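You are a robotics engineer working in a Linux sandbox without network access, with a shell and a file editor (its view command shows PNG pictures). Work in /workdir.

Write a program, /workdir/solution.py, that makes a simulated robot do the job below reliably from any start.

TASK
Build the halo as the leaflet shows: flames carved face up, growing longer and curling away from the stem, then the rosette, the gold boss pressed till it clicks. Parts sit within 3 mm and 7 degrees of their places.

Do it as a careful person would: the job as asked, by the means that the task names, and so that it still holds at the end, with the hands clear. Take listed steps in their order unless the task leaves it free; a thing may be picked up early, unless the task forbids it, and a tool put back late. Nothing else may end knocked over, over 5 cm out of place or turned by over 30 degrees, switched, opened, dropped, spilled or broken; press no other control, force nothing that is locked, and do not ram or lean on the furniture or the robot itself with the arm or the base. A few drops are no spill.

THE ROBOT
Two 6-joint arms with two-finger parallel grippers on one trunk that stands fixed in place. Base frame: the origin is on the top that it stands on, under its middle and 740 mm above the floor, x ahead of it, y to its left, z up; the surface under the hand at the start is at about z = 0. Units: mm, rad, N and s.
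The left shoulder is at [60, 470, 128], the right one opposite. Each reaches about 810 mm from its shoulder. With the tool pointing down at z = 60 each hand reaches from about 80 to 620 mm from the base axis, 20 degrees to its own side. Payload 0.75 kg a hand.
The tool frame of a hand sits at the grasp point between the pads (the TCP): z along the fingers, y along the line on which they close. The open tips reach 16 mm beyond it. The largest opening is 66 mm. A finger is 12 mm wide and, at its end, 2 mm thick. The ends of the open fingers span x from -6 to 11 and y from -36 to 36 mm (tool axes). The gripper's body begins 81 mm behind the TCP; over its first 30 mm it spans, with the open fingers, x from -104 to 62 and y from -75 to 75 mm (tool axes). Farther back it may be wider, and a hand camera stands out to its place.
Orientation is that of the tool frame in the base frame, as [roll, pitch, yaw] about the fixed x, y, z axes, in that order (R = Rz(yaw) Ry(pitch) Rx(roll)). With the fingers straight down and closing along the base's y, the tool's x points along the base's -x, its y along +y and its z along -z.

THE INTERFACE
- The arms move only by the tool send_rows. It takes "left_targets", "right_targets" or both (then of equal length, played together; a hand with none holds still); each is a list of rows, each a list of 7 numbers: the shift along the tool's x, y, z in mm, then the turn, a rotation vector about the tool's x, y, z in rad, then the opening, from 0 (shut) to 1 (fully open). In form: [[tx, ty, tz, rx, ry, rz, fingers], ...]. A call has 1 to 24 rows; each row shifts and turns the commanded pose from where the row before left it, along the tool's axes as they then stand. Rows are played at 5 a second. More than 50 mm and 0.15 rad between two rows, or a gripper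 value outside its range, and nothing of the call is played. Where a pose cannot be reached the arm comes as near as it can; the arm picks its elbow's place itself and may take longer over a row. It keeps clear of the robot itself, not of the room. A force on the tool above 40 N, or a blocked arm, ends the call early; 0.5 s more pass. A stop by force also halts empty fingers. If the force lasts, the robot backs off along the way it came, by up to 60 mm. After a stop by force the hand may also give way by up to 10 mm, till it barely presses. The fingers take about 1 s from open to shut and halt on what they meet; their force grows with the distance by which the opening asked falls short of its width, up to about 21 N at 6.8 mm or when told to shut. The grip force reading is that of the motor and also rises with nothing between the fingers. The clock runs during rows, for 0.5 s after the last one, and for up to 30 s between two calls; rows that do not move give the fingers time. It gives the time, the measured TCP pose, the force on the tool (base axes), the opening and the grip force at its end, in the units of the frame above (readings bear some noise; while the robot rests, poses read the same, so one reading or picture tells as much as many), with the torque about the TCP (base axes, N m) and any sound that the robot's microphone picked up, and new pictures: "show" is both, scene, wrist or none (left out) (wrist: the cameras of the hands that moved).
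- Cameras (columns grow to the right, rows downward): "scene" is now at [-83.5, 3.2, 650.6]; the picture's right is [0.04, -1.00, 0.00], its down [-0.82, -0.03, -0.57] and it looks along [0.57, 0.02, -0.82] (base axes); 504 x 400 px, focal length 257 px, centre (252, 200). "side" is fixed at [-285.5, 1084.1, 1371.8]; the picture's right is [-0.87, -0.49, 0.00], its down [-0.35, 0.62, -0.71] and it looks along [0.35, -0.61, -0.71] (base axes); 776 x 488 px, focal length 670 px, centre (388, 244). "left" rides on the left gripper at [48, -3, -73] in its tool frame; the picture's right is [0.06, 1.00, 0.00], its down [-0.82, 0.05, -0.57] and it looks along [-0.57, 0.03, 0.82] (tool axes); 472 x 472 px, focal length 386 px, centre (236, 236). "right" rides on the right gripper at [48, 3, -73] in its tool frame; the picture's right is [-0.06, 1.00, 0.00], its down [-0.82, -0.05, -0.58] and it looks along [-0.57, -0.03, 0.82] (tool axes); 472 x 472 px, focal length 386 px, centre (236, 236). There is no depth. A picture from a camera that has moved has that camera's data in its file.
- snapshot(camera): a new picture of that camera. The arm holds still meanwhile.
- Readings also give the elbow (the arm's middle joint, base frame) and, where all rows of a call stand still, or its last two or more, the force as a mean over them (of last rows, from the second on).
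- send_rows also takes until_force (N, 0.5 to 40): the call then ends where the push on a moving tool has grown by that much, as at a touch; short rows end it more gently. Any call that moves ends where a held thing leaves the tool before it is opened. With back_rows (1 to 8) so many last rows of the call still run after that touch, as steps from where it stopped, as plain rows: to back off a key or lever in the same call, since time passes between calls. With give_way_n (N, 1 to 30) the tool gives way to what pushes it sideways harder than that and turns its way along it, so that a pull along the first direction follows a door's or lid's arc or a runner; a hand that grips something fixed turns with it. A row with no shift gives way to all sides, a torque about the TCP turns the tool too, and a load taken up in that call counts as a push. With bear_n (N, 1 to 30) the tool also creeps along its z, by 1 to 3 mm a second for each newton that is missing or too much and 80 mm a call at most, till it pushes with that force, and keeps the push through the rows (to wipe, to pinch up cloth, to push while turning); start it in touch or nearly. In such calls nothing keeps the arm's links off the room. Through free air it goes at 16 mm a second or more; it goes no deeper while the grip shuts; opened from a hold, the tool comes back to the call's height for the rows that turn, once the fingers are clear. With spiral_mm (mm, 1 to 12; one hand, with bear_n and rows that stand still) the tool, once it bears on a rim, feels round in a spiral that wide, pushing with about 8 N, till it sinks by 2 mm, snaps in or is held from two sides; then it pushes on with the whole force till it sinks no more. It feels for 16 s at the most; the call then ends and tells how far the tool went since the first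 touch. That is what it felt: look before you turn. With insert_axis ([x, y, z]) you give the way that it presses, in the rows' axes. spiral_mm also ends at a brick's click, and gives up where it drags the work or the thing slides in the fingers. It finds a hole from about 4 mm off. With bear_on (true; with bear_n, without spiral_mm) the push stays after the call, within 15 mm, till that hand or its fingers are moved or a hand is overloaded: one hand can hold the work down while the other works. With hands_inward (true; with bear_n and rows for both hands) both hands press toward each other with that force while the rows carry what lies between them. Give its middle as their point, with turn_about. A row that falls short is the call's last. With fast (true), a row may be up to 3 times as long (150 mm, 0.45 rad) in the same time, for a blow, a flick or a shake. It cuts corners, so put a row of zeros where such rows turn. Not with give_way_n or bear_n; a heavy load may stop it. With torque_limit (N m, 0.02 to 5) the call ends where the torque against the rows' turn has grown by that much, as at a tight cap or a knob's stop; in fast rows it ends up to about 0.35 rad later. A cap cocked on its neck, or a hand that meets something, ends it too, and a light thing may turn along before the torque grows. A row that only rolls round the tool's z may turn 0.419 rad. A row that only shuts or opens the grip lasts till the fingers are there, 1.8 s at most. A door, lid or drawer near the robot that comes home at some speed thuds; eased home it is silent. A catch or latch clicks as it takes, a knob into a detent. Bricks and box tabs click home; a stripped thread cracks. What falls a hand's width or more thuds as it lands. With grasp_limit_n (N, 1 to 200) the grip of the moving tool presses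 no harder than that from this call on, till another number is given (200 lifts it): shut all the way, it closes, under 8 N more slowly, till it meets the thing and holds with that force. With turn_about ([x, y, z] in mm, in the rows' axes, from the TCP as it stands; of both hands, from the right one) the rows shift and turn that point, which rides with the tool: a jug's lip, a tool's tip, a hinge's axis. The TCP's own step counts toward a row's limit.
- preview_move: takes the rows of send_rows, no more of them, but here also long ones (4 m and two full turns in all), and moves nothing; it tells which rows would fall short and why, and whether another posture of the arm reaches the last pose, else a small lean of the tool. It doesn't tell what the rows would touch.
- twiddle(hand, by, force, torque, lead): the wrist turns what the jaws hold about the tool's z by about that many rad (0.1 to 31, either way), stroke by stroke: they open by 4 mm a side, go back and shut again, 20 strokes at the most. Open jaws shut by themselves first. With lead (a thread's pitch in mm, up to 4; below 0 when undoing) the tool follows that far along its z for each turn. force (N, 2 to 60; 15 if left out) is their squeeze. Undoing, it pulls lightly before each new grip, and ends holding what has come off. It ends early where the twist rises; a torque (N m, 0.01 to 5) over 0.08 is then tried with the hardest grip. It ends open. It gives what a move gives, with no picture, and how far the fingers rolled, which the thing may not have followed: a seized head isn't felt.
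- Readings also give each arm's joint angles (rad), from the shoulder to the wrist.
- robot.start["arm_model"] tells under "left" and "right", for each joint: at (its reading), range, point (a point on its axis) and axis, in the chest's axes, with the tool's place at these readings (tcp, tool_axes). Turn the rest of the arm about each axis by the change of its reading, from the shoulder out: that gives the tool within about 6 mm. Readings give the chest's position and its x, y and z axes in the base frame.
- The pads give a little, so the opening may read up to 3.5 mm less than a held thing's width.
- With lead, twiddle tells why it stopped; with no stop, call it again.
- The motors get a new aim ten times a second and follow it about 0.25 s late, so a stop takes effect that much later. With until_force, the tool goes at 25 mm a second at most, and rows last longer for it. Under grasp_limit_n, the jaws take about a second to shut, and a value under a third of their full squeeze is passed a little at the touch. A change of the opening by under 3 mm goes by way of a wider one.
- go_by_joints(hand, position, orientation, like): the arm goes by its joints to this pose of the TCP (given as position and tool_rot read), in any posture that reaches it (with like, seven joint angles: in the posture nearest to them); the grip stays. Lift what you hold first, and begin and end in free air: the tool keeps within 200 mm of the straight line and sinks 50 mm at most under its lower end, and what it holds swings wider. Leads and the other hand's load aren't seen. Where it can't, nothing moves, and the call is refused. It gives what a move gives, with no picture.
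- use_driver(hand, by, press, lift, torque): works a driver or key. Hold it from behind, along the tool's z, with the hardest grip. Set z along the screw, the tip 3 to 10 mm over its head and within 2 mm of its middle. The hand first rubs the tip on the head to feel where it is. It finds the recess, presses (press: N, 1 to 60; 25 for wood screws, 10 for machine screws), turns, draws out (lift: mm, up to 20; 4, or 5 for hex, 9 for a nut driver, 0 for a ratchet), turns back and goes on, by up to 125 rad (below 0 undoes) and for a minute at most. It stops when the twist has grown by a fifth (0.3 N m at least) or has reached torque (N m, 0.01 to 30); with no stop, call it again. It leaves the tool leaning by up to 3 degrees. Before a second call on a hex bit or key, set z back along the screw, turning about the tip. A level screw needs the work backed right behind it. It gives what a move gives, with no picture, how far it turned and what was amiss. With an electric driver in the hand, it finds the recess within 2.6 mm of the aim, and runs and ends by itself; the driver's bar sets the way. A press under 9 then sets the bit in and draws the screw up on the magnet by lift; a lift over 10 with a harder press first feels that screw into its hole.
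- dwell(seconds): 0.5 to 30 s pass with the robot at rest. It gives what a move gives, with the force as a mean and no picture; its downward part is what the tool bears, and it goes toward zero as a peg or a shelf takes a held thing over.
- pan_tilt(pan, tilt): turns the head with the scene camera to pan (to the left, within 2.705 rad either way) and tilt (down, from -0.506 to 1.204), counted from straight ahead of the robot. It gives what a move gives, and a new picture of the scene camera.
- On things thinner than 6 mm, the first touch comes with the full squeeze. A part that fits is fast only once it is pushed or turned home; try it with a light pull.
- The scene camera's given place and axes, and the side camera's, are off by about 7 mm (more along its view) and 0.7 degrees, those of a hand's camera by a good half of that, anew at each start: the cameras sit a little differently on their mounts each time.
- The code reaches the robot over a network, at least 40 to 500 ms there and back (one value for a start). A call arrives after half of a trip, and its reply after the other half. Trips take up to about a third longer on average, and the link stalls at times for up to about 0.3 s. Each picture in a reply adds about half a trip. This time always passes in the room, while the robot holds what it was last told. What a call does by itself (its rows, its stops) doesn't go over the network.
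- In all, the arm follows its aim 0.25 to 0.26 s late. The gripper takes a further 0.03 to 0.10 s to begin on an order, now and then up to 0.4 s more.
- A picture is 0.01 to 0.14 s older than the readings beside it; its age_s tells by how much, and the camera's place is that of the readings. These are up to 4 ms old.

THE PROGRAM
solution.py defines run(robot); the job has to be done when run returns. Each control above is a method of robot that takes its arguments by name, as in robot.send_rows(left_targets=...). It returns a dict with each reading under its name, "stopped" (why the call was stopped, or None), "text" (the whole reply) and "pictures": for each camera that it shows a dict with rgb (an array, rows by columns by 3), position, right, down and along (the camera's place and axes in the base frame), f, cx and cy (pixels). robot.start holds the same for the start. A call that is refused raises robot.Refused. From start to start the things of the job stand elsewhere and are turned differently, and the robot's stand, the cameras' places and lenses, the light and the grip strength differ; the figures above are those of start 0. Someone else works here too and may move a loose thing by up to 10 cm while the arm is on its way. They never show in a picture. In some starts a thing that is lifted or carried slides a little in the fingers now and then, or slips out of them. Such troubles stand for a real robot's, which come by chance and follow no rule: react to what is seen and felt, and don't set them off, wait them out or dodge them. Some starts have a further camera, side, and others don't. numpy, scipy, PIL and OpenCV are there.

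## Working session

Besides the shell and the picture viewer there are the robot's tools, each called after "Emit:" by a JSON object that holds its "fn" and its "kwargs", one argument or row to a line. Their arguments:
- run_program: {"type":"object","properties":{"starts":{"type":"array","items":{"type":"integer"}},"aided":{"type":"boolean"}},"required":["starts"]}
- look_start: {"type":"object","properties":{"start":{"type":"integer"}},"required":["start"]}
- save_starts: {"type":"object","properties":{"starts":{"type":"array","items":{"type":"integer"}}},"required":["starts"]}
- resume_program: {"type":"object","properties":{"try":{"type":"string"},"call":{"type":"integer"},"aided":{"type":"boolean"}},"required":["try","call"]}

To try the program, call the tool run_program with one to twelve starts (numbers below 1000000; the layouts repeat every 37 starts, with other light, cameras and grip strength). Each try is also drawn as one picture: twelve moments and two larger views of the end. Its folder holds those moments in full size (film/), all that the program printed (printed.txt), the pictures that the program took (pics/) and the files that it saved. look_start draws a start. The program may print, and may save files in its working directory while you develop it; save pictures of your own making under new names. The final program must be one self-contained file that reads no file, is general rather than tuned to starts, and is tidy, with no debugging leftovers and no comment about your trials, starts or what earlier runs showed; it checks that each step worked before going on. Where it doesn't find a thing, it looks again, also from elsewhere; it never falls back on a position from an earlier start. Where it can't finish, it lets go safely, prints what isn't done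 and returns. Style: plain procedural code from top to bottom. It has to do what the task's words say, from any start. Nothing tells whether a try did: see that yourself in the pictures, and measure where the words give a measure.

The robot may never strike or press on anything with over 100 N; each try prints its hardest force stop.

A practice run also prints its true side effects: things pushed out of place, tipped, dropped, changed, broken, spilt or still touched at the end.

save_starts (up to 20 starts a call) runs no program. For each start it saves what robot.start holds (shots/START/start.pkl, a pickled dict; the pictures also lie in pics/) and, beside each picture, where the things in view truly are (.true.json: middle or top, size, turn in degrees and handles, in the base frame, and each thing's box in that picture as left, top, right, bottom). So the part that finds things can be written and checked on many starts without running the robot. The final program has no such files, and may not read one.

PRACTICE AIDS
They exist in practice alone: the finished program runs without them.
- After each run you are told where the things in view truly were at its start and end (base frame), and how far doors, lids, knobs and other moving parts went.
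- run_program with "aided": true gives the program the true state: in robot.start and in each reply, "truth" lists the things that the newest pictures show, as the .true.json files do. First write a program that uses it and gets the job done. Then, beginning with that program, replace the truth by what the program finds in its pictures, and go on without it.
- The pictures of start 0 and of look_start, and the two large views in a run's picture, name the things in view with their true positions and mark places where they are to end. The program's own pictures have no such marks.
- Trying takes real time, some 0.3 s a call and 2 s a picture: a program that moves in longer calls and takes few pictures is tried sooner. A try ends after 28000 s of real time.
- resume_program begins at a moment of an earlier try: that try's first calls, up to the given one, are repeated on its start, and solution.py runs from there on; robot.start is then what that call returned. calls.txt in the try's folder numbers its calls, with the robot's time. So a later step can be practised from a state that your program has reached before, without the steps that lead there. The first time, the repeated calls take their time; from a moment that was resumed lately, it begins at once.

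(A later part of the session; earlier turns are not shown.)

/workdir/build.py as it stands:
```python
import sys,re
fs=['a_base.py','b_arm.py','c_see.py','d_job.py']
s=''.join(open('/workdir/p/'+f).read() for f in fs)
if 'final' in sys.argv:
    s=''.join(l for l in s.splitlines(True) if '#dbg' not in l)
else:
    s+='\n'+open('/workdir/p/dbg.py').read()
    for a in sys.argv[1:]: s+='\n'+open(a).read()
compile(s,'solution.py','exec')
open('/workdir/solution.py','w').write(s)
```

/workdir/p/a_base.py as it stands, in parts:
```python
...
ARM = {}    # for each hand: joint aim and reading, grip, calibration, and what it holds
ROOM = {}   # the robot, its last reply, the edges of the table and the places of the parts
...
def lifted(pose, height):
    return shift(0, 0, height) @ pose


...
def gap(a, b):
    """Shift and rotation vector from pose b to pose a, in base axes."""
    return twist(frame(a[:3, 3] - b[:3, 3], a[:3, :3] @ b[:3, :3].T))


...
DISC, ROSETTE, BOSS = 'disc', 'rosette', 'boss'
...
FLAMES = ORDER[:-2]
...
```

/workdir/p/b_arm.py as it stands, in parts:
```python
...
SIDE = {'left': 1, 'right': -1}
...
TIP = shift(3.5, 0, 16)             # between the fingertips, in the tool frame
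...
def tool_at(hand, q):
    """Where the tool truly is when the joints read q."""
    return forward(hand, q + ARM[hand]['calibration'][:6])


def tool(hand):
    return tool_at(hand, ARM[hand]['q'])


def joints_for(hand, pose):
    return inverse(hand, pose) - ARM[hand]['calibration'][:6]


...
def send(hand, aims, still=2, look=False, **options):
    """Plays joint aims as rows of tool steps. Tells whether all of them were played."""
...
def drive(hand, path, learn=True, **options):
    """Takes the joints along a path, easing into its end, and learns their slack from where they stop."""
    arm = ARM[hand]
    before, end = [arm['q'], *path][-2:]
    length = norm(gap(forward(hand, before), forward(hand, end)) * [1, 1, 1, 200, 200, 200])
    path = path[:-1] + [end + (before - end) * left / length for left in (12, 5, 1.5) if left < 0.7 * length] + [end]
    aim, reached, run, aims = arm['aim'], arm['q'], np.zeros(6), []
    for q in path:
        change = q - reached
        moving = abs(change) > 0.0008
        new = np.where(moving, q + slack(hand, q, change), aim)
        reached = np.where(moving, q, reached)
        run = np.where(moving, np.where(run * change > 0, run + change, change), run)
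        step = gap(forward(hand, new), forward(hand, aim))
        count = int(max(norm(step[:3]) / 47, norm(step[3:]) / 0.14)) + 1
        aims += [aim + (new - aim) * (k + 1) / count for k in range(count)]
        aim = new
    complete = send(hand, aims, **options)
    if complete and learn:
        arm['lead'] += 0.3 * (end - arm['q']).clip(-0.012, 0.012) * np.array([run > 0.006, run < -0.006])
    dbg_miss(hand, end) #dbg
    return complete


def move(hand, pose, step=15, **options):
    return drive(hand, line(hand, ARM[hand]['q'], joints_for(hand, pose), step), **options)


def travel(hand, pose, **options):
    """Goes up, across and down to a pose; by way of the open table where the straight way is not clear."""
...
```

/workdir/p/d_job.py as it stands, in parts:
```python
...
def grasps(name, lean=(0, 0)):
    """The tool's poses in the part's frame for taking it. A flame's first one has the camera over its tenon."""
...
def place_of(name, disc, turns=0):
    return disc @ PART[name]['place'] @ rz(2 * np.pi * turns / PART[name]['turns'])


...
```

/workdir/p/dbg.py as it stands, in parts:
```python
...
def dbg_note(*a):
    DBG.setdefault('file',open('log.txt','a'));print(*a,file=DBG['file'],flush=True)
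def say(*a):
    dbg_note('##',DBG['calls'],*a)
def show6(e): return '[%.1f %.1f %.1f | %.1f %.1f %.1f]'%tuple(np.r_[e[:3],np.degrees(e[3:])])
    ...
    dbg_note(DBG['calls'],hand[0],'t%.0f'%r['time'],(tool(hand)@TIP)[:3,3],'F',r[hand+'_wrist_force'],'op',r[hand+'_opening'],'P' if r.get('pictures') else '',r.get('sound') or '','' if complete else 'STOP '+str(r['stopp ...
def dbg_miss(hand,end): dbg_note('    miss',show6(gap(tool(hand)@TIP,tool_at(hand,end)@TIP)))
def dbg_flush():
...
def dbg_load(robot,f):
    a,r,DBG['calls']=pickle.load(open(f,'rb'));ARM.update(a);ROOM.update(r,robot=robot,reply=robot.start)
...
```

```bash
cd /workdir; d=$(ls -d runs/* | tail -1); wc -l $d/log.txt; head -c 7000 $d/log.txt
```

```text
611 runs/014_start24/log.txt
1 l t2 [247.1 430.6 215.5] F [6.7, -0.2, 2.9] op 66.0    
    miss [0.6 0.6 1.5 | 0.2 -0.6 0.2]
2 r t5 [ 246.9 -429.2  214.7] F [6.0, 0.6, 4.7] op 65.8    
    miss [0.4 0.8 0.7 | -0.0 -0.6 -0.5]
3 head
4 l t11 [233.   27.9 164.9] F [-7.5, 19.4, -7.0] op 66.0 P   
    miss [0.3 -1.0 0.1 | 0.5 -0.6 -0.1]
   disc 491 0.82 [9.0 -18.8 -1.9 | -2.3 -5.1 -1.4]
   cal 0.08 [ 0.  -0.2  0.1 -5.4  0.9  0.4 -0.   0.1 -0.7  0.  -0.1 -0.  -0.   0.  -0.   0.   0.   0.   0.   0.   0.   0.  -0.   0. ] [233.1 -13.7  34.5]
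5 l t17 [168.8  -0.6  83.3] F [2.3, -14.8, 0.0] op 66.0 P   
    miss [2.5 0.6 -3.4 | 0.6 -0.9 -0.2]
   disc 442 0.95 [1.6 4.2 0.1 | 0.4 -0.4 0.2]
   cal 0.1 [ 0.  -0.1 -0.4 -5.3  0.9  0.2 -1.8 -1.1 -0.2  0.3 -0.3 -0.2 -0.   0.  -0.   0.  -0.   0.  -0.  -0.  -0.  -0.   0.  -0. ] [231.5 -14.2  34.8]
6 l t23 [213.6 -37.4 104.1] F [-4.2, 10.0, -2.5] op 66.0 P   
    miss [1.0 1.0 -2.0 | 0.3 -0.6 -0.1]
   disc 486 0.92 [1.4 -1.4 0.5 | -0.8 -0.2 0.1]
   cal 0.46 [ 0.  -0.1 -0.4 -5.3  1.2 -1.  -2.  -1.3  0.7  0.2 -0.3 -0.2 -0.   0.   0.  -0.   0.  -0.   0.   0.  -0.   0.   0.   0. ] [232.1 -12.1  35.9]
7 l t30 [233.1   0.9  86.3] F [-4.2, 14.3, -3.1] op 66.0    
8 l t32 [238.4   5.1  83.9] F [-2.9, 7.0, -1.3] op 66.0 P   
    miss [1.5 0.1 -0.3 | 0.4 -0.7 0.1]
   disc 458 0.9 [0.0 -0.4 0.1 | 0.1 0.1 0.0]
   cal 0.46 [ 0.  -0.2 -0.3 -5.3  1.2 -1.1 -2.4 -1.4  0.9  0.2 -0.3 -0.2  0.  -0.   0.  -0.   0.  -0.   0.  -0.   0.  -0.  -0.  -0. ] [232.2 -12.   36. ]
9 l t39 [266.6 -44.4  96. ] F [-7.7, 19.6, -3.1] op 66.0 P   
    miss [-0.4 -0.3 0.9 | 0.2 -0.3 -0.0]
   disc 429 0.88 [-0.3 0.1 0.1 | -0.1 -0.0 -0.0]
   cal 0.45 [ 0.  -0.2 -0.3 -5.3  1.2 -1.1 -2.4 -1.4  0.7  0.2 -0.3 -0.2  0.  -0.   0.  -0.  -0.  -0.   0.  -0.  -0.  -0.  -0.  -0. ] [232.1 -11.9  36.1]
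10 l t46 [246.8 310.4 183.8] F [5.6, -5.5, 2.1] op 66.0    
11 l t50 [246.3 429.4 213.1] F [1.5, -0.7, -3.8] op 66.0    
    miss [-0.2 -0.6 -0.9 | -0.1 -0.4 0.3]
12 r t55 [217.9 -48.9 163.1] F [-5.1, -16.0, -4.7] op 65.8 P   
    miss [1.4 0.1 -0.7 | -0.4 -0.6 -0.1]
   disc 518 0.8 [27.8 -1.4 -2.3 | -2.0 -3.6 2.3]
   cal 0.41 [ 1.2 -0.2 -0.2 -5.3  1.2 -1.1 -2.5 -1.5  0.7  0.2 -0.3 -0.2 -1.6 -0.4  0.4  3.5  1.9 -0.2 -0.5 -0.9 -1.3  0.1  0.1  0. ] [241.8  -8.3  37.2]
13 r t62 [272.8 -63.4  85.4] F [5.3, 10.8, -0.5] op 65.8 P   
    miss [-1.4 -1.6 -0.3 | -0.6 -0.5 -0.2]
   disc 393 0.81 [1.8 -3.1 -1.0 | 0.2 0.8 -0.2]
   cal 0.47 [ 1.9 -0.2 -0.2 -5.3  1.2 -1.1 -2.5 -1.5  0.7  0.2 -0.3 -0.2 -1.8 -0.6  0.2  3.   2.  -1.1 -1.9  0.7  2.7  0.  -0.  -0.1] [247.8  -5.9  38. ]
14 r t68 [261.9  -2.  103.2] F [-0.3, 1.2, 1.5] op 65.8 P   
    miss [2.8 -2.8 -1.9 | -0.5 -0.8 0.2]
   disc 554 0.91 [1.0 -2.9 -0.5 | -0.2 0.6 -0.1]
   cal 0.53 [ 1.9 -0.3 -0.2 -5.2  1.2 -1.  -2.4 -1.5  0.8  0.2 -0.3 -0.2 -1.6 -1.   0.9  3.   1.3 -0.9 -3.7  1.7  1.5  0.3  0.1  0. ] [248.1  -5.7  37.9]
15 r t76 [226.2 -26.1  85.3] F [-3.6, -8.8, 0.1] op 65.8    
16 r t78 [221.7 -26.8  83.5] F [-2.7, -5.3, -0.5] op 65.8 P   
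    miss [1.8 -0.7 0.3 | -0.2 -0.3 -0.2]
   disc 420 0.97 [-0.1 -0.4 0.7 | -0.0 0.3 -0.0]
   cal 0.59 [ 2.  -0.3 -0.2 -5.2  1.1 -0.8 -2.3 -1.5  0.8  0.2 -0.2 -0.2 -1.6 -0.8  0.6  2.9  1.3 -0.9 -3.5  1.4  1.5  0.2  0.1  0.1] [249.2  -5.1  37.8]
17 r t86 [225.1  32.6  93.7] F [-4.4, -16.3, -3.6] op 65.8 P   
    miss [3.3 -2.4 -0.3 | -0.4 -0.6 -0.1]
   disc 449 0.92 [0.2 0.1 0.5 | -0.1 0.2 0.0]
   cal 0.62 [ 2.1 -0.3 -0.1 -5.2  1.1 -0.7 -2.3 -1.5  0.9  0.2 -0.2 -0.2 -1.7 -0.7  0.5  2.9  1.3 -0.9 -3.6  1.4  1.7  0.2  0.1  0.1] [250.   -4.7  37.8]
18 r t93 [ 247.2 -427.9  214.4] F [2.2, 0.5, -3.8] op 65.8    
    miss [0.7 2.1 0.4 | 0.6 -0.4 0.2]
19 head
20 r t98 [ 315.5 -376.3  164.7] F [-5.5, -3.7, -2.7] op 65.8 P   
    miss [-0.0 0.5 1.3 | 0.3 -0.2 -0.1]
   like left short flame 0.95 0.92 208 [ 340.8 -376.2   -1.5]
   like left medium flame 0.86 0.45 95 [ 343.2 -378.4   -5.2]
   like right short flame 0.75 0.36 75 [ 338.3 -377.7   -1.4]
   found left short flame [340.8 -376.2 -1.5 | -2.5 -1.5 126.1]
   like right long flame 0.98 0.99 274 [ 419.4 -279.4   -0.6]
   like right medium flame 0.86 0.43 118 [ 418.3 -286.3    5.2]
   like left long flame 0.81 0.43 123 [ 414.  -282.9   -4.1]
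   found right long flame [419.4 -279.4 -0.6 | 0.8 -0.4 -78.3]
21 r t101 [ 251.4 -271.1  162.9] F [-4.3, -6.0, -3.2] op 65.8 P   
    miss [0.1 -0.1 -0.5 | -0.2 -0.1 0.1]
   like crown flame 0.96 0.91 284 [ 286.8 -232.3   -1.9]
   like left long flame 0.79 0.45 136 [ 278.4 -232.6    1.1]
   like right long flame 0.83 0.43 103 [ 282.7 -242.7    9.8]
   found crown flame [286.8 -232.3 -1.9 | -0.7 0.5 -145.2]
   like right tiny flame 0.96 0.93 213 [ 442.1 -156.    -2.3]
   like left tiny flame 0.77 0.34 79 [ 454.  -148.6    0.1]
   like right short flame 0.85 0.53 140 [ 442.9 -155.    -9.4]
   found right tiny flame [442.1 -156.0 -2.3 | -0.4 0.2 10.8]
22 r t106 [ 392.3 -101.4  156.6] F [-10.6, -13.3, -4.2] op 65.8 P   
    miss [-1.6 -0.8 2.7 | -0.4 0.1 -0.0]
   like rosette 0.98 0.89 244 [431.7 -54.8  -0.9]
   like left short flame 0.66 0.18 44 [439.8 -61.2  -0.8]
   like right short flame 0.68 0.19 47 [424.6 -47.9   2.1]
   found rosette [431.7 -54.8 -0.9 | -0.5 -0.4 -1.5]
23 r t110 [ 246.8 -428.5  213.7] F [6.3, 2.4, 2.9] op 65.8    
    miss [0.3 1.5 -0.3 | 0.2 -0.4 0.0]
24 l t114 [362.3 136.1 156.3] F [-8.4, 10.7, -3.7] op 66.0 P   
    miss [-1.9 0.3 1.3 | 0.2 0.2 0.1]
   like left tiny flame 0.96 0.96 219 [394.6  82.2  -0.5]
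   like left short flame 0.81 0.29 74 [393.3  76.2  -8.3]
   like right tiny flame 0.75 0.2 54 [392.9  89.6   1.1]
   found left tiny flame [394.6 82.2 -0.5 | 0.6 -0.2 59.2]
25 l t118 [173.1 206.  162.4] F [2.9, -8.8, 0.2] op 66.0 P   
    miss [0.1 -2.0 -2.2 | 0.2 -0.2 0.1]
   like right medium flame 0.95 0.77 178 [161.5 176.6  -0.6]
   like right short flame 0.78 0.48 90 [166.5 174.5  -4.7]
   like right long flame 0.86 0.38 97 [157.9 176.3  -9.2]
   found right medium flame [161.5 176.6 -0.6 | -2.3 -0.3 -24.4]
   like boss 0.78 1.0 176 [301.  139.1  -2.7]
   like boss 0.62 1.0 179 [301.  139.   -2.6]
26 l t122 [350.1 296.4 165.9] F [-8.6, 4.5, -3.7] op 66.0 P   
    miss [-1.2 -0.8 1.0 | -0.5 -0.0 -0.1]
   like left medium flame 0.96 0.94 192 [384.5 282.6  -0.3]
   like left long flame 0.87 0.53 124 [390.4 283.9 -10.4]
   like right medium flame 0.79 0.41 90 [387.  275.4  -2.4]
   found left medium flame [384.5 282.6 -0.3 | -0.2 -2.5 -138.8]
27 l t125 [263.4 317.7 166.7] F [8.0, -6.3, 2.0] op 66.0 P   
    miss [1.3 -1.1 1.8 | -0.1 -0.5 0.1]
   like right short flame 0.92 0.98 211 [289.4 301.4  -3.9]
   like right medium flame 0.83 0.48 97 [293.1 303.9 -10.8]
   like right tiny flame 0.76 0.38 61 [284.4 299.1   0.9]
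   found right short flame [289.4 301.4 -3.9 | 3.6 -4.7 -150.0]
28 l t128 [161.5 343.4 162.9] F [5.6, -5.8, 2.7] op 66.0 P   
    miss [-1.7 -1.3 -1.8 | -0.2 -0.2 -0.1]
   like left long flame 0.92 0.92 284 [180.5 334.   -2.8]
   like left medium flame 0.78 0.36 77 [180.4 329.6  -3.1]
   like right long flame 0.79 0.35 89
```

```bash
cd /workdir; grep -v -e '   like' -e '   cal' -e 'miss' runs/014_start24/log.txt | awk '/## .* site/{p=1} p' | cut -c1-170 | head -190
```

```text
## 29 site [200.0 0.0 0.0 | 0.0 0.0 18.0]
30 l t139 [245.4 429.3 214. ] F [1.8, -0.2, -2.8] op 66.0    
31 head
## 31 pick disc right [3.0 1.7 36.0 | 0.0 0.0 30.0]
32 r t147 [251.7  -6.3  51.1] F [1.2, 1.2, 3.6] op 25.0 P   
   sight disc 226 1.0 [0.4 -0.8 0.3 | -0.1 0.1 -0.0]
33 r t150 [254.9  -7.4  19.7] F [0.7, 2.0, 2.7] op 25.0    
34 r t152 [253.6  -6.9  19.7] F [-1.2, -1.5, 4.1] op 7.0    
35 r t154 [253.1  -8.4  48.4] F [2.3, 4.6, -7.8] op 7.0 P   
   hold 71 0.91 [2.3 -3.7 0.1 | 0.0 -0.3 -0.5] vs grasp [1.2 -0.4 0.7 | 0.4 -0.3 -0.7]
## 35 put disc right [200.0 0.0 0.0 | 0.0 0.0 18.0]
36 r t156 [202.1  -2.5  59.7] F [-1.8, -6.4, -0.4] op 0.0 P  STOP stopped in row 8 (right hand): the held thing left the tool; the commanded pose is now the measured one 
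37 r t160 [ 247.3 -429.2  210.5] F [1.5, 1.8, -3.3] op 0.0    
38 head
39 r t168 [227.2 -38.4 170.1] F [-5.3, -17.6, -5.6] op 65.8 P   
   disc 523 0.8 [0.2 0.3 0.3 | -0.1 0.0 2.1]
40 r t175 [274.6 -52.6  91.8] F [6.4, 11.6, 0.2] op 65.8 P   
   disc 442 0.89 [-0.2 0.1 -0.4 | -0.2 -0.1 -0.2]
41 r t183 [253.5   6.1 108.6] F [-1.9, -10.2, -1.6] op 65.8 P   
   disc 552 0.89 [-0.2 -0.2 -0.2 | 0.0 0.1 0.0]
42 r t191 [220.2 -17.4  89.2] F [-4.2, -12.6, -2.3] op 65.8    
43 r t193 [216.3 -19.1  87.4] F [-4.1, -13.5, -2.4] op 65.8 P   
   disc 433 0.95 [-0.1 -0.3 0.3 | 0.1 0.1 -0.0]
44 r t201 [216.7  38.8  97.1] F [-3.1, -14.5, -1.8] op 65.8 P   
   disc 428 0.92 [-0.1 0.2 0.5 | -0.1 0.1 0.0]
45 r t210 [ 249.6 -431.4  212.1] F [-0.4, 0.4, -4.1] op 65.8    
46 l t215 [228.6  27.  163.7] F [-6.3, 19.6, -6.0] op 66.0 P   
   disc 484 0.84 [-0.2 -0.0 -0.0 | 0.2 -0.3 0.0]
47 l t222 [178.3  13.   82.1] F [2.1, -14.4, -0.2] op 66.0 P   
   disc 464 0.97 [0.1 -0.1 0.0 | 0.1 -0.2 0.1]
48 l t229 [224.2 -23.3 103.2] F [-4.1, 11.9, -2.0] op 66.0 P   
   disc 476 0.91 [-0.2 0.3 -0.2 | -0.3 -0.3 0.1]
49 l t238 [243.5  14.6  84.8] F [-5.3, 15.1, -1.3] op 66.0    
50 l t241 [248.1  17.7  83.6] F [-2.6, 10.3, 0.7] op 66.0 P   
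   disc 483 0.93 [-0.2 -0.0 0.2 | 0.1 0.0 0.0]
51 l t249 [276.6 -31.5  94.9] F [-5.0, 12.2, -1.1] op 66.0 P   
   disc 450 0.85 [-0.0 -0.3 0.1 | -0.2 -0.1 0.0]
52 l t258 [249.2 315.7 182.5] F [6.3, -5.3, 2.1] op 66.0    
53 l t262 [245.4 428.4 213.3] F [1.0, -0.5, -4.3] op 66.0    
54 head
## 54 pick disc right [3.0 1.7 36.0 | 0.0 0.0 30.0]
55 r t269 [244.   -1.6  49.3] F [0.4, 1.8, 4.1] op 24.8 P   
   sight disc 219 0.99 [0.3 -0.6 0.3 | -0.1 0.1 0.0]
56 r t272 [244.3  -1.1  20.4] F [0.2, 1.6, 4.0] op 24.8    
57 r t274 [244.   -1.3  19.6] F [-2.2, -5.1, 4.0] op 7.0    
58 r t276 [245.    1.2  61.8] F [1.8, 6.1, 1.9] op 0.0 P  STOP stopped in row 8 (right hand): the held thing left the tool; the commanded pose is now the measured one 
59 r t278 [245.1   1.1  61.7] F [1.5, -0.7, -0.9] op 16.1    
60 r t281 [245.    1.2 113. ] F [1.1, 1.7, -5.1] op 16.1    
61 r t286 [ 246.9 -431.4  217.2] F [-0.7, 0.1, -6.4] op 16.1    
62 head
63 l t292 [225.5  32.8 162.6] F [-6.8, 18.4, -6.3] op 66.0 P   
   disc 480 0.83 [-0.5 -0.0 0.0 | 0.0 -0.2 1.7]
64 l t301 [174.1  18.2  80.1] F [2.5, -14.6, -0.6] op 66.0 P   
   disc 477 0.98 [0.4 -0.1 -0.1 | 0.1 -0.1 0.0]
65 l t310 [224.4 -18.8 103.2] F [-1.7, 5.0, 1.1] op 66.0 P   
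   disc 471 0.9 [0.1 -0.3 0.2 | -0.3 -0.2 0.0]
66 l t321 [240.7  17.1  84.8] F [-4.6, 15.1, -2.7] op 66.0    
67 l t324 [245.8  21.7  82.2] F [-1.7, 2.9, 0.5] op 66.0 P   
   disc 483 0.94 [0.2 -0.2 0.2 | 0.1 0.1 0.0]
68 l t333 [277.8 -27.8  92.6] F [0.6, -5.1, 2.2] op 66.0 P   
   disc 458 0.86 [-0.1 0.2 0.2 | -0.1 -0.1 0.0]
69 l t343 [249.8 316.5 181.3] F [6.3, -4.9, 2.4] op 66.0    
70 l t347 [246.2 428.9 211.8] F [1.3, -0.7, -4.8] op 66.0    
71 r t352 [226.2 -30.9 166.5] F [-4.8, -18.2, -6.8] op 65.8 P   
   disc 521 0.79 [0.2 0.4 -1.1 | 1.2 0.6 -0.0]
72 r t361 [269.7 -48.7  90.4] F [5.8, 9.8, -0.5] op 65.8 P   
   disc 458 0.9 [0.4 0.1 -0.2 | -0.2 -0.2 -0.1]
73 r t371 [252.4  11.  106.4] F [-1.1, -6.1, 1.1] op 65.8 P   
   disc 552 0.89 [0.1 -0.3 -0.4 | 0.0 0.2 0.0]
74 r t382 [218.7 -11.2  87. ] F [-1.9, -6.0, 0.4] op 65.8    
75 r t384 [212.7 -13.2  84.2] F [-4.8, -14.7, -2.7] op 65.8 P   
   disc 439 0.95 [0.2 0.0 0.4 | 0.0 0.0 -0.0]
76 r t394 [214.1  43.8  96. ] F [-2.5, -11.8, -1.4] op 65.8 P   
   disc 435 0.95 [0.0 0.1 0.5 | -0.1 0.1 -0.0]
77 r t404 [ 247.9 -429.7  214.3] F [0.4, 0.3, -5.8] op 65.8    
78 head
## 78 pick disc left [-0.0 -3.5 36.0 | -0.0 -0.0 -90.0]
79 l t411 [242.7   7.4  48.6] F [0.7, -0.5, 3.0] op 25.4 P   
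   sight disc 195 0.97 [0.8 -0.1 0.1 | -0.1 -0.1 -0.0]
80 l t414 [244.9   6.9  20. ] F [1.3, -2.8, 3.8] op 25.4    
81 l t416 [244.3   6.8  19.5] F [-0.1, -0.1, 5.8] op 7.0    
82 l t418 [243.5   7.7  48. ] F [1.3, -2.2, -7.8] op 7.0 P   
   hold 40 0.67 [1.7 0.2 -0.1 | -0.4 -0.3 0.0] vs grasp [0.6 -0.9 0.4 | -0.7 -0.1 -0.1]
## 82 put disc left [200.0 0.0 0.0 | 0.0 0.0 18.0]
83 l t421 [200.2   1.9  56.8] F [4.4, -17.0, -2.4] op 7.0 P   
   hold 43 0.68 [0.6 -0.4 -0.6 | -1.4 0.6 -0.2] vs grasp [1.2 -1.3 -0.1 | -2.1 0.4 -0.3]
84 l t424 [199.4   2.1  21.5] F [0.2, -0.4, 1.7] op 7.0    
85 l t425 [198.8   1.9  21. ] F [0.0, -1.9, 1.9] op 17.5    
86 l t428 [198.7   2.9  64.4] F [0.3, -0.9, -5.8] op 17.5    
87 l t433 [131.6  18.1  86. ] F [1.0, -14.1, 0.0] op 66.1 P   
   disc 470 0.97 [-0.6 1.4 0.0 | 0.2 -0.1 0.3]
88 l t444 [178.5 -18.4 105.4] F [-3.1, 11.4, -1.7] op 66.1 P   
   disc 484 0.9 [0.1 -0.1 -0.0 | -0.2 -0.2 0.0]
89 l t455 [197.4  14.2  86.7] F [-1.8, 5.8, -0.2] op 66.1    
90 l t457 [203.1  18.9  84.4] F [-1.5, 6.2, -0.2] op 66.1 P   
   disc 442 0.96 [0.1 -0.3 0.1 | 0.0 0.1 -0.0]
91 l t466 [231.5 -30.3  95.4] F [-2.8, 10.4, -1.0] op 66.1 P   
   disc 467 0.87 [-0.0 -0.1 -0.2 | -0.1 -0.0 -0.0]
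92 l t477 [238.6 316.4 184.6] F [5.7, -5.6, 1.8] op 66.1    
93 l t481 [245.7 429.1 215.1] F [0.8, -0.5, -6.1] op 66.1    
94 r t486 [231.5 -87.2  99.4] F [-4.5, -8.6, -0.6] op 65.8    
95 r t489 [231.6 -46.4  86.9] F [-4.0, -8.3, 0.1] op 65.8 P   
   disc 426 0.89 [0.2 0.8 -0.2 | -0.1 -0.2 -0.1]
96 r t501 [205.3  10.  103.3] F [-1.8, -10.6, -1.5] op 65.8 P   
   disc 537 0.89 [0.3 0.7 -0.4 | -0.0 0.1 -0.0]
97 r t515 [170.7 -14.   85. ] F [-2.9, -11.4, -1.6] op 65.8    
98 r t517 [167.9 -15.4  83.1] F [-1.8, -7.2, 0.5] op 65.8 P   
   disc 389 0.92 [0.3 0.2 0.5 | -0.0 0.2 -0.0]
99 r t529 [164.2  39.7  94. ] F [-2.0, -11.0, 0.1] op 65.8 P   
   disc 451 0.9 [0.2 0.5 -0.1 | -0.1 0.2 0.0]
100 r t540 [ 249.  -430.8  215.9] F [2.0, 0.7, -3.5] op 65.8    
101 head
## 101 saved disc set
102 head
## 102 pick crown flame right [9.0 0.0 18.5 | 0.0 0.0 180.0]
103 r t548 [ 274.5 -240.4   30.4] F [-0.1, -0.1, 3.3] op 56.8 P   
   sight crown flame 185 0.89 [0.1 0.2 -0.5 | 0.1 0.9 -0.1]
104 r t550 [ 275.7 -238.9    1.8] F [1.0, 1.2, 4.5] op 56.8    
105 r t552 [ 276.5 -239.7    1.3] F [-1.3, -0.8, 8.2] op 38.6    
106 r t555 [ 278.7 -236.9   39.8] F [1.4, -0.5, -8.1] op 38.6 P   
   hold 143 0.94 [0.0 0.9 0.2 | 0.0 -0.5 0.3] vs grasp [-0.1 0.9 1.0 | 0.4 -0.1 0.5]
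## 106 put crown flame right [308.4 -234.9 0.0 | 0.0 0.0 86.2]
107 r t560 [ 308.9 -220.5   60.8] F [-6.8, -5.4, -0.7] op 38.6    
108 r t561 [ 309.3 -220.7   60.9] F [-4.7, -5.4, -0.9] op 38.6 P   
   hold 145 0.95 [-0.0 0.0 -0.0 | -0.1 0.0 -0.0] vs grasp [-0.1 0.9 1.0 | 0.2 -0.0 0.5]
109 r t565 [ 308.3 -219.     2. ] F [0.8, 1.2, 7.1] op 38.6    
110 r t566 [ 305.6 -218.5    1.6] F [-2.9, -0.6, 11.5] op 47.9    
111 r t569 [ 309.2 -217.7   48.9] F [-0.5, 1.5, -7.0] op 48.5    
112 r t574 [ 248.9 -431.6  214.3] F [0.4, 0.0, -5.2] op 48.5    
113 head
## 113 pick crown flame right [16.0 0.0 18.5 | 0.0 0.0 0.0]
114 r t581 [ 311.7 -222.9   31.7] F [1.1, 0.5, 4.5] op 57.6 P   
   sight crown flame 242 0.94 [2.2 1.2 -1.3 | -0.1 0.1 0.1]
115 r t584 [ 310.  -220.4    1.4] F [0.4, 0.8, 6.5] op 57.4    
116 r t586 [ 309.9 -220.1    1.3] F [-2.3, -2.7, 4.0] op 38.4    
117 r t588 [ 308.  -217.7   38.2] F [0.6, 1.4, -6.7] op 38.4 P   
   hold 185 0.92 [-0.5 -3.1 1.0 | 0.2 0.4 0.6] vs grasp [-0.6 -1.4 0.9 | 0.3 0.2 0.7]
## 117 insert crown flame right
118 r t593 [273.2  24.8  62.9] F [-5.8, -17.2, -1.9] op 38.4 P   
   hold 152 1.0 [0.1 -0.0 -0.2 | -0.1 0.1 0.1] vs grasp [-0.5 -1.4 0.7 | 0.1 0.4 0.7]
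   halo 87 0.97 [0.3 -0.4 0.4 | -0.0 -0.1 0.0]
119 r t595 [271.1  26.6  40.6] F [1.0, 2.7, 2.4] op 38.4    
120 r t598 [267.6  27.7  21.3] F [1.3, 1.3, 2.5] op 38.4 P   
## 120 saved crown flame hover
   halo 119 0.99 [-0.1 0.1 0.6 | 0.0 -0.0 0.0]
   off [-4.0 2.0 19.7 | 0.1 0.1 0.1]
121 r t604 [271.9  28.5  12.4] F [-1.3, -2.3, 1.4] op 38.4 P   
   hold 135 1.0 [0.5 -0.1 0.1 | -0.6 0.6 0.1] vs grasp [-0.1 -1.6 0.8 | -0.5 0.9 0.8]
   halo 90 0.99 [0.4 0.4 0.7 | -0.1 -0.1 0.7]
   off [0.6 -0.1 10.7 | -1.4 -0.5 -0.7]
122 r t610 [271.8  29.4   3.2] F [1.1, 3.0, 5.5] op 38.4    
   off [0.9 0.7 1.3 | -1.6 -0.1 -0.2]
123 r t611 [271.7  29.4   2.3] F [-2.6, -8.7, 2.4] op 44.3    
124 r t614 [271.9  29.1  49.8] F [0.3, 1.8, -5.9] op 44.3 P   
## 124 seated crown flame 169 1.0 [0.5 0.9 -0.5 | -0.2 0.5 0.4]
## 124 saved crown flame done
125 r t618 [ 246.6 -427.8  214.1] F [0.0, 0.7, -4.9] op 44.3    
126 head
## 126 pick left long flame left [16.0 -1.2 18.5 | 0.0 0.0 0.0]
127 l t625 [180.6 320.7  32.3] F [-0.4, -0.8, 5.2] op 57.0 P   
   sight left long flame 259 0.99 [-1.4 -1.6 -1.0 | 0.1 0.4 0.8]
128 l t628 [179.3 323.7   1. ] F [1.7, -2.8, 2.7] op 57.0    
129 l t630 [179.  324.4   1. ] F [-2.3, 2.9, 2.1] op 37.8    
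130 l t632 [178.8 322.1  36.3] F [-0.5, -1.3, -6.1] op 37.8 P   
   hold 200 1.0 [-2.1 0.6 -0.0 | 0.2 0.4 4.2] vs grasp [-0.6 -0.3 0.4 | 0.2 0.1 3.7]
## 130 insert left long flame left
131 l t638 [244.3  68.8  63.3] F [-3.9, 11.3, -0.9] op 37.8    
132 l t640 [244.6  66.7  63.5] F [-4.2, 9.9, 0.0] op 37.8 P   
   hold 178 0.99 [0.3 0.2 -0.3 | 0.7 -0.4 0.0] vs grasp [-0.3 -0.1 0.1 | 1.0 -0.2 3.7]
   halo 81 0.91 [-1.4 2.5 -0.1 | -0.0 -0.0 0.2]
133 l t642 [243.6  67.8  41.9] F [0.8, -1.1, 4.7] op 37.8    
134 l t644 [243.2  68.1  22.7] F [0.5, -2.1, 4.3] op 37.8 P   
## 134 saved left long flame hover
   halo 60 0.86 [0.2 -0.1 -0.3 | -0.1 -0.0 -0.0]
   off [1.6 0.4 20.3 | 0.2 0.1 0.0]
135 l t650 [240.1  65.9  17.3] F [-3.7, 6.4, 9.1] op 37.8 P   
   hold 130 1.0 [-0.2 -0.1 0.7 | -0.3 1.2 0.2] vs grasp [-0.5 -0.2 0.8 | 0.7 1.0 3.9]
   halo 40 0.78 [-0.1 -0.2 -0.2 | -0.1 -0.0 -0.0]
   off [-2.0 1.7 15.7 | 0.3 1.6 0.2]
136 l t652 [240.   66.3  30.4] F [0.3, -0.4, -6.3] op 37.8    
## 136 insert left long flame left
137 l t655 [240.6  66.8  62.8] F [-4.6, 8.5, -2.1] op 37.8 P   
   hold 170 0.98 [0.2 0.0 -0.4 | 0.3 -0.3 -0.0] vs grasp [-0.3 -0.2 0.4 | 1.0 0.7 3.8]
   halo 72 0.86 [0.1 0.3 -0.1 | -0.0 -0.0 0.1]
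138 l t657 [242.5  68.   40.8] F [1.1, -1.2, 3.5] op 37.8    
139 l t660 [243.4  67.1  23.4] F [1.2, -1.7, 4.0] op 37.8 P   
## 139 saved left long flame hover
   halo 60 0.83 [0.1 0.0 -0.3 | -0.1 -0.0 -0.0]
   off [0.9 -0.2 20.9 | 0.0 -0.0 -0.1]
140 l t665 [241.1  66.9  16.6] F [-2.4, 7.4, 7.9] op 37.8 P   
```

View /workdir/runs/014_start24/film.png

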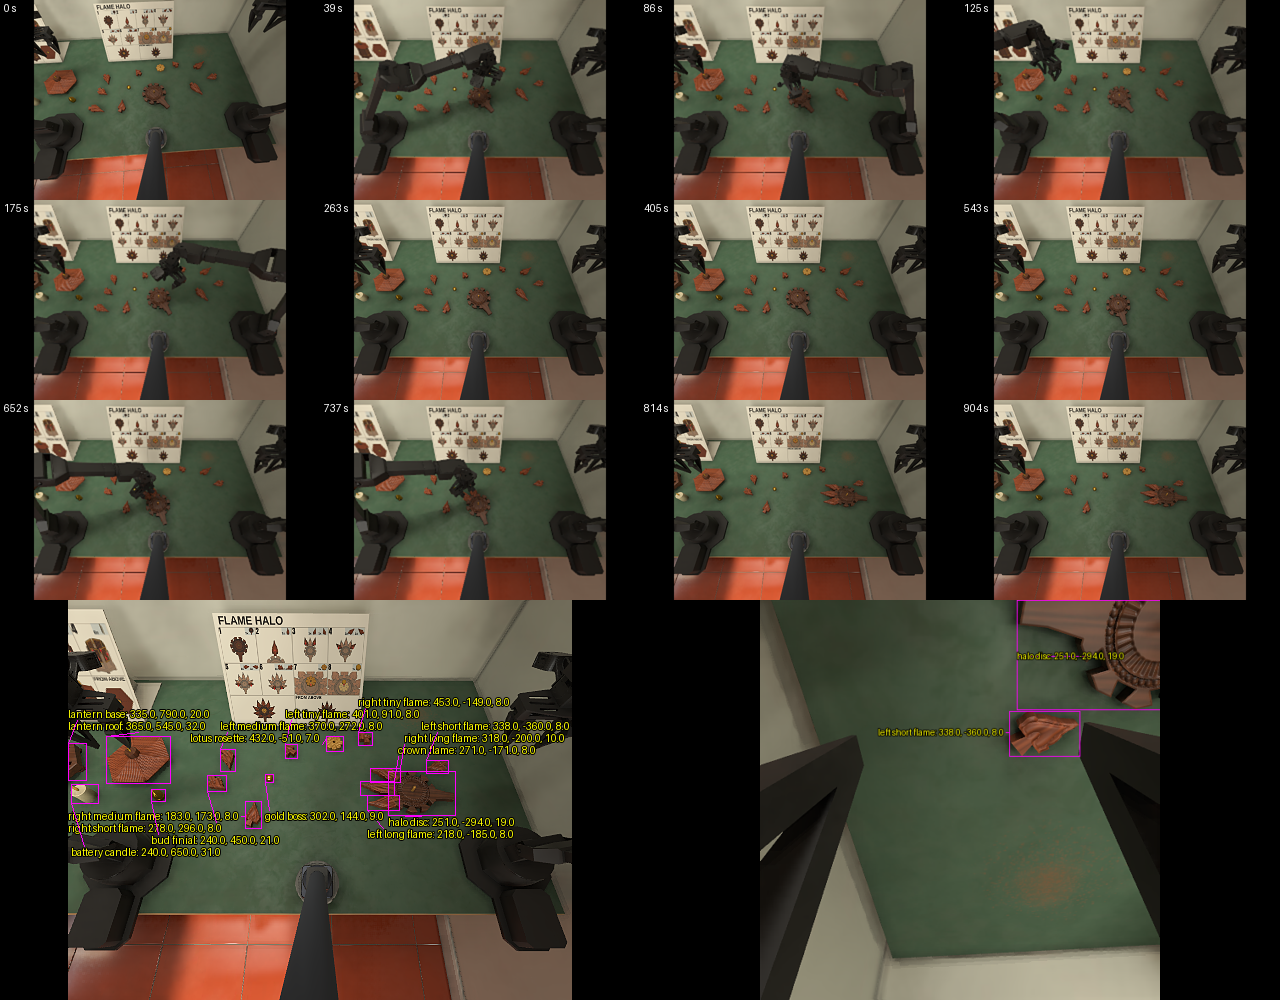

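```bash
cd /workdir; grep -v -e '   like' -e '   cal' -e 'miss' runs/014_start24/log.txt | awk '/^140 l/{p=1} p' | cut -c1-150 | grep -v saved | head -130
```

```text
140 l t665 [241.1  66.9  16.6] F [-2.4, 7.4, 7.9] op 37.8 P   
   hold 137 1.0 [-0.2 -0.1 1.1 | -0.1 2.7 0.2] vs grasp [-0.5 -0.3 1.5 | 0.8 3.4 4.1]
   halo 40 0.8 [-0.1 -0.7 -0.3 | -0.1 -0.0 -0.2]
   off [-0.4 1.9 15.2 | 0.5 2.8 0.2]
141 l t667 [240.7  67.   30.6] F [1.1, 0.4, -7.5] op 37.8    
## 141 insert left long flame left
142 l t670 [242.6  66.5  63.1] F [-2.5, 7.5, -1.1] op 37.8 P   
   hold 179 1.0 [0.1 0.0 -0.3 | 0.2 0.0 -0.0] vs grasp [-0.4 -0.2 1.2 | 1.0 3.5 4.0]
   halo 71 0.85 [-0.2 0.3 -0.1 | -0.0 -0.0 0.1]
143 l t672 [243.4  66.6  42.1] F [1.1, -1.9, 2.9] op 37.8    
144 l t675 [242.1  65.4  23.7] F [0.5, -1.1, 4.2] op 37.8 P   
   halo 61 0.82 [0.2 -0.1 -0.2 | -0.1 0.0 -0.0]
   off [-1.0 0.5 21.6 | -0.2 0.1 0.4]
145 l t681 [241.5  65.6  16.3] F [-1.7, 3.6, 10.8] op 37.8 P   
   hold 135 1.0 [-0.0 0.0 1.0 | 0.2 3.0 0.0] vs grasp [-0.3 -0.2 2.3 | 1.1 6.4 4.1]
   halo 50 0.77 [-0.2 -0.0 -0.1 | -0.1 -0.1 -0.2]
   off [-1.1 1.4 15.2 | 0.5 2.6 0.1]
146 l t683 [241.6  66.5  30. ] F [0.9, 0.4, -6.7] op 37.8    
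## 146 put left long flame left [391.8 379.4 0.0 | 0.0 0.0 -15.9]
147 l t688 [404.4 373.2  65.4] F [-5.3, 1.1, -0.8] op 37.8 P   
   hold 226 1.0 [-0.3 -0.1 0.3 | -0.5 0.8 0.2] vs grasp [-0.6 -0.4 2.6 | 0.6 7.2 4.3]
148 l t691 [404.7 375.4  12.1] F [2.2, -1.2, 4.1] op 37.8    
149 l t693 [404.6 375.6  11.4] F [1.5, -0.6, 4.3] op 48.0    
150 l t696 [405.  374.2  60.6] F [-0.4, 0.9, -6.8] op 48.0    
151 l t699 [246.3 427.5 215.7] F [0.7, 0.3, -6.3] op 48.0    
152 head
## 152 pick left long flame left [16.0 -1.2 18.5 | 0.0 0.0 0.0]
153 l t704 [403.4 372.5  35.9] F [1.4, 0.3, 3.9] op 56.3 P   
   sight left long flame 274 0.99 [0.9 1.1 0.6 | 0.7 -0.0 2.8]
154 l t707 [405.8 378.5   5.9] F [2.5, -0.2, 4.4] op 56.3    
155 l t709 [405.2 378.8   4.7] F [2.8, -0.2, 6.4] op 38.0    
156 l t711 [405.2 376.3  41.2] F [0.0, 0.0, -7.5] op 38.0 P   
   hold 203 0.99 [-0.8 2.7 -0.3 | 0.6 -0.0 2.4] vs grasp [-0.5 0.1 -2.0 | 0.3 -0.0 2.0]
## 156 insert left long flame left
157 l t716 [241.6  67.7  60.4] F [-4.5, 10.6, -1.6] op 37.9 P   
   hold 182 1.0 [0.9 -0.7 -1.1 | 0.2 0.3 3.0] vs grasp [0.4 -0.5 -3.0 | 0.6 0.3 5.0]
   halo 76 0.9 [-0.0 -0.0 -0.1 | -0.0 -0.1 0.1]
158 l t718 [240.9  65.9  41.3] F [0.7, -1.4, 3.5] op 37.9    
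159 l t720 [241.6  65.2  26.4] F [0.9, -2.0, 3.3] op 37.9 P   
   halo 52 0.79 [0.1 0.1 -0.2 | -0.1 0.0 0.0]
   off [-0.4 0.6 20.6 | 0.0 -0.1 -0.1]
160 l t726 [241.6  66.3  15.5] F [0.3, -1.5, 3.1] op 37.9 P   
   hold 145 1.0 [-0.1 0.0 0.3 | 0.1 0.3 0.0] vs grasp [0.3 -0.5 -2.7 | 0.7 0.7 5.0]
   halo 49 0.98 [-0.1 0.4 -0.1 | -0.1 -0.1 0.5]
   off [0.2 0.0 10.3 | 0.8 -0.0 -0.5]
161 l t732 [239.7  67.3   5.3] F [-4.7, 9.9, 8.8] op 37.9    
   off [-0.1 1.5 -0.1 | 1.7 -0.5 0.1]
162 l t734 [240.4  65.9   4.9] F [-1.8, 2.9, 5.6] op 43.7    
163 l t737 [239.7  65.4  50.1] F [1.3, -0.8, -6.1] op 43.8 P   
## 163 seated left long flame 181 1.0 [-1.4 -0.8 0.1 | 0.4 0.1 1.1]
164 l t741 [246.  429.6 214.9] F [1.1, -0.1, -6.2] op 43.8    
165 head
## 165 pick right long flame right [16.0 1.2 18.5 | 0.0 0.0 0.0]
166 r t747 [ 425.  -291.1   31.1] F [0.5, 0.7, 4.3] op 57.1 P   
   sight right long flame 265 1.0 [0.3 -0.6 1.1 | 0.1 -0.1 0.6]
167 r t750 [ 422.9 -290.9    3. ] F [0.8, 0.7, 3.3] op 57.1    
168 r t752 [ 422.6 -290.2    2.3] F [1.8, 0.9, 6.2] op 38.0    
169 r t754 [ 422.6 -288.3   41.8] F [3.4, 2.0, -4.5] op 38.0 P   
   hold 214 0.99 [-2.9 0.1 -0.5 | 0.6 0.4 -3.9] vs grasp [-1.3 -0.2 0.7 | 0.9 0.3 -3.9]
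## 169 insert right long flame right
170 r t759 [271.8 -18.   63.6] F [-5.4, -12.1, -1.0] op 38.0 P   
   hold 179 1.0 [0.1 -0.3 0.0 | -1.2 -0.2 0.1] vs grasp [-1.2 -0.5 0.7 | -0.3 0.1 -3.8]
   halo 71 0.92 [0.1 -3.4 0.4 | -0.0 -0.0 0.5]
171 r t761 [269.1 -17.2  41.5] F [0.4, 2.7, 4.0] op 38.0    
172 r t764 [267.3 -15.6  23.3] F [0.3, 1.0, 3.1] op 38.0 P   
   halo 69 0.99 [0.1 -0.4 0.2 | -0.1 -0.0 0.0]
   off [-6.8 1.0 21.8 | -0.2 -0.1 0.8]
173 r t770 [274.  -21.2  17.2] F [-3.1, -5.7, 7.4] op 38.0 P   
   hold 188 0.99 [0.0 0.1 0.2 | 0.3 2.0 -0.0] vs grasp [-1.2 -0.4 0.8 | 0.1 2.1 -3.8]
   halo 69 1.0 [-0.1 -0.1 0.2 | -0.0 0.0 -0.0]
   off [1.3 -2.3 15.2 | -0.9 -0.0 0.1]
174 r t772 [275.4 -21.6  32.2] F [-0.7, 0.1, -6.7] op 38.0    
## 174 insert right long flame right
175 r t774 [268.  -18.5  63.8] F [6.7, 15.4, -1.3] op 38.0 P   
   hold 190 0.98 [-0.1 -0.1 0.6 | -0.4 0.6 -0.0] vs grasp [-1.2 -0.5 1.5 | -0.3 2.8 -3.8]
   halo 76 0.95 [-0.0 0.4 0.1 | -0.0 0.0 0.0]
176 r t776 [273.2 -18.8  41. ] F [0.9, 1.1, 3.8] op 38.0    
177 r t779 [272.9 -18.2  23.4] F [0.6, 1.8, 4.1] op 38.0 P   
   halo 75 1.0 [0.2 -0.2 0.2 | -0.0 0.0 -0.0]
   off [-0.8 0.4 21.8 | 0.0 -0.1 0.1]
178 r t785 [272.6 -20.8  10.2] F [-3.1, -6.7, 1.2] op 38.0 P   
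   hold 137 0.98 [-0.0 -0.2 0.5 | -0.7 0.4 0.0] vs grasp [-1.2 -0.6 2.0 | -1.1 3.2 -3.7]
   halo 54 0.98 [-1.2 -0.7 0.3 | -0.1 -0.0 -1.1]
   off [0.0 -0.0 9.6 | -1.9 -0.1 1.1]
179 r t791 [272.6 -21.2   4.7] F [-3.7, -8.3, 6.0] op 38.0    
   off [0.0 0.1 3.5 | -2.3 -0.2 0.0]
180 r t793 [273.  -21.4  28.6] F [1.0, 1.2, -8.2] op 38.0    
## 180 insert right long flame right
181 r t796 [267.9 -21.3  61.7] F [6.6, 16.5, -3.4] op 37.9 P   
   hold 144 0.85 [1.3 0.6 -1.9 | 2.6 -8.2 -0.6] vs grasp [-0.0 -0.1 0.0 | 1.3 -5.0 -4.3]
   halo 6 0.07 [0.6 -0.5 0.0 | 0.0 -0.0 -1.7]
## 181 put right long flame right [299.0 -227.3 0.0 | 0.0 0.0 46.1]
182 r t801 [ 304.2 -215.4   63.4] F [3.1, 3.8, -5.7] op 37.9 P   
   hold 165 0.76 [0.1 0.0 -0.4 | 0.2 -0.9 0.0] vs grasp [0.1 -0.1 -0.3 | 1.4 -5.9 -4.3]
183 r t805 [ 306.9 -216.5    7. ] F [-1.0, 0.4, 6.1] op 37.9    
184 r t806 [ 307.7 -217.9    6.2] F [0.5, 0.9, 5.1] op 47.5    
185 r t809 [ 309.6 -216.4   54.4] F [0.0, -0.7, -6.4] op 47.8    
186 r t813 [ 248.9 -431.8  215.7] F [0.6, 0.8, -4.6] op 47.8    
187 head
## 187 pick right long flame right [16.0 1.2 18.5 | 0.0 0.0 0.0]
188 r t818 [ 307.7 -216.4   33.3] F [1.3, 0.8, 4.4] op 56.7 P   
   sight right long flame 214 0.78 [0.0 2.3 1.9 | -0.3 1.0 -0.8]
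189 r t821 [ 308.2 -214.5   15.6] F [-2.2, -3.1, 29.0] op 56.4    
190 r t823 [ 308.5 -213.6   63.6] F [1.9, 1.2, -6.9] op 56.6    
191 r t826 [ 248.8 -432.   215.7] F [0.3, -0.2, -5.7] op 56.6    
192 head
193 l t831 [214.2 459.  165. ] F [0.9, -0.2, 2.7] op 65.9 P   
194 l t833 [245.5 428.4 214.7] F [0.7, -0.5, -4.5] op 65.9    
195 r t837 [ 152.4 -402.4  165.5] F [1.1, 0.7, 3.6] op 65.9 P   
196 r t840 [ 291.9 -408.3  160.8] F [-7.2, -2.1, -2.4] op 65.9 P   
197 r t843 [ 458.  -404.7  162. ] F [-13.1, -1.9, -4.4] op 65.9 P   
198 r t848 [ 141.3 -269.8  165.5] F [0.4, -1.1, 0.0] op 65.9 P   
199 r t851 [ 295.4 -262.3  163.4] F [-7.7, -5.8, -4.2] op 65.9 P   
200 r t854 [ 462.9 -254.8  164.5] F [-16.6, -8.3, -5.9] op 65.9 P   
201 r t858 [ 146.3 -112.7  165.4] F [-1.8, -10.2, -3.8] op 65.9 P   
202 r t861 [ 302.  -106.4  164.2] F [-7.6, -12.6, -4.6] op 65.9 P   
203 r t864 [ 445.1 -122.1  155.7] F [-15.4, -14.7, -6.4] op 65.9 P   
204 r t868 [ 249.3 -430.3  213. ] F [6.0, 1.7, 3.6] op 65.9    
205 l t873 [145.2 112.6 163.4] F [-1.8, 10.6, -4.8] op 65.9 P   
206 l t876 [306.5 109.9 165.7] F [-8.7, 12.6, -4.7] op 65.9 P   
207 l t879 [446.2 124.9 156.5] F [-15.0, 14.6, -6.1] op 65.9 P   
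208 l t883 [140.5 269.7 164.7] F [3.3, -8.2, 0.6] op 65.9 P   
209 l t886 [296.7 263.2 163.3] F [-6.3, 6.5, -3.3] op 65.9 P   
210 l t889 [462.2 259.2 165.5] F [-15.4, 8.5, -6.1] op 65.9 P   
211 l t893 [150.1 402.5 169.7] F [4.7, -2.7, 1.7] op 65.9 P   
212 l t896 [287.7 411.6 164.9] F [-7.8, 2.1, -1.6] op 65.9 P   
213 l t900 [457.8 410.2 166. ] F [-12.8, 2.1, -4.3] op 65.9 P   
214 l t903 [245.2 428.7 214.6] F [6.5, -1.6, 4.5] op 65.9    
215 r t904 [ 247.  -431.5  212.6] F [1.3, -0.4, -0.3] op 65.9    
```

```bash
cd /workdir; python3 - <<'E'
s=open('p/dbg.py').read()
s=s.replace("def dbg_miss(hand,end): dbg_note('    miss',show6(gap(tool(hand)@TIP,tool_at(hand,end)@TIP)))",
"""def dbg_miss(hand,end,run=np.zeros(6)):
    A=ARM[hand];dbg_note('    miss',show6(gap(tool(hand)@TIP,tool_at(hand,end)@TIP)),'dq',1000*(A['q']-end),'lead',1000*(A['aim']-A['q']),'run',(1000*run).astype(int))
    open('slack.txt','a').write(' '.join(map(str,[SIDE[hand],int(A['hold'] is not None),*A['q'],*A['aim'],*end,*run]))+'\\n')""")
open('p/dbg.py','w').write(s)
E
sed -i 's/dbg_miss(hand, end) #dbg/dbg_miss(hand, end, run) #dbg/' p/b_arm.py
cat > e1.py <<'E'
def run(robot):
    dbg_load(robot,'/workdir/runs/014_start24/state101.pkl')
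    D=ROOM['at'][DISC]
    for hand in ('right','left'):
        say(hand,1000*ARM[hand]['lead'])
        for name in FLAMES:
            G=place_of(name,D)@grasps(name)[0]
            travel(hand,lifted(G,60),still=3);say(name,ARM[hand]['q'])
            move(hand,lifted(G,38),10,still=1)
            move(hand,lifted(G,21),3)
            send(hand,[],still=20);dbg_miss(hand,joints_for(hand,lifted(G,21)))
E
python3 build.py e1.py
```

```text
(no output)
```

Emit:
{"fn": "resume_program", "kwargs": {
  "try": "014_start24",
  "call": 101,
  "aided": true
}}

```text
start 24: the program ran to its end; ended at 824 s after 84 calls; force stops 0; side effects: none; picture: runs/015_start24/film.png
truly, at the start (base frame, mm): halo disc middle [230.0, -18.0, 19.0], turned -52.0 degrees; crown flame middle [264.0, -248.0, 8.0], turned -145.0 degrees; left long flame middle [179.0, 311.0, 8.0], turned -88.0 degrees; right long flame middle [434.0, -301.0, 8.0], turned -78.0 degrees; left medium flame middle [370.0, 272.0, 8.0], turned -138.0 degrees; right medium flame middle [183.0, 173.0, 8.0], turned -24.0 degrees; left short flame middle [338.0, -360.0, 8.0], turned 126.0 degrees; right short flame middle [278.0, 296.0, 8.0], turned -149.0 degrees; left tiny flame middle [401.0, 91.0, 8.0], turned 60.0 degrees; right tiny flame middle [453.0, -149.0, 8.0], turned 11.0 degrees; lotus rosette middle [432.0, -51.0, 7.0], turned 134.0 degrees; gold boss middle [302.0, 144.0, 9.0], turned -9.0 degrees; lantern roof middle [365.0, 545.0, 32.0], turned -90.0 degrees; bud finial middle [240.0, 450.0, 21.0], turned -90.0 degrees; battery candle middle [240.0, 650.0, 31.0], turned -90.0 degrees; lantern leaflet middle [618.0, 790.0, 133.0], turned -90.0 degrees
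truly, at the end (base frame, mm): halo disc middle [174.0, -7.0, 19.0], turned -70.0 degrees; crown flame middle [264.0, -248.0, 8.0], turned -145.0 degrees; left long flame middle [179.0, 311.0, 8.0], turned -88.0 degrees; right long flame middle [434.0, -301.0, 8.0], turned -78.0 degrees; left medium flame middle [370.0, 272.0, 8.0], turned -138.0 degrees; right medium flame middle [183.0, 173.0, 8.0], turned -24.0 degrees; left short flame middle [338.0, -360.0, 8.0], turned 126.0 degrees; right short flame middle [278.0, 296.0, 8.0], turned -149.0 degrees; left tiny flame middle [401.0, 91.0, 8.0], turned 60.0 degrees; right tiny flame middle [453.0, -149.0, 8.0], turned 11.0 degrees; lotus rosette middle [432.0, -51.0, 7.0], turned 134.0 degrees; gold boss middle [302.0, 144.0, 9.0], turned -9.0 degrees
```

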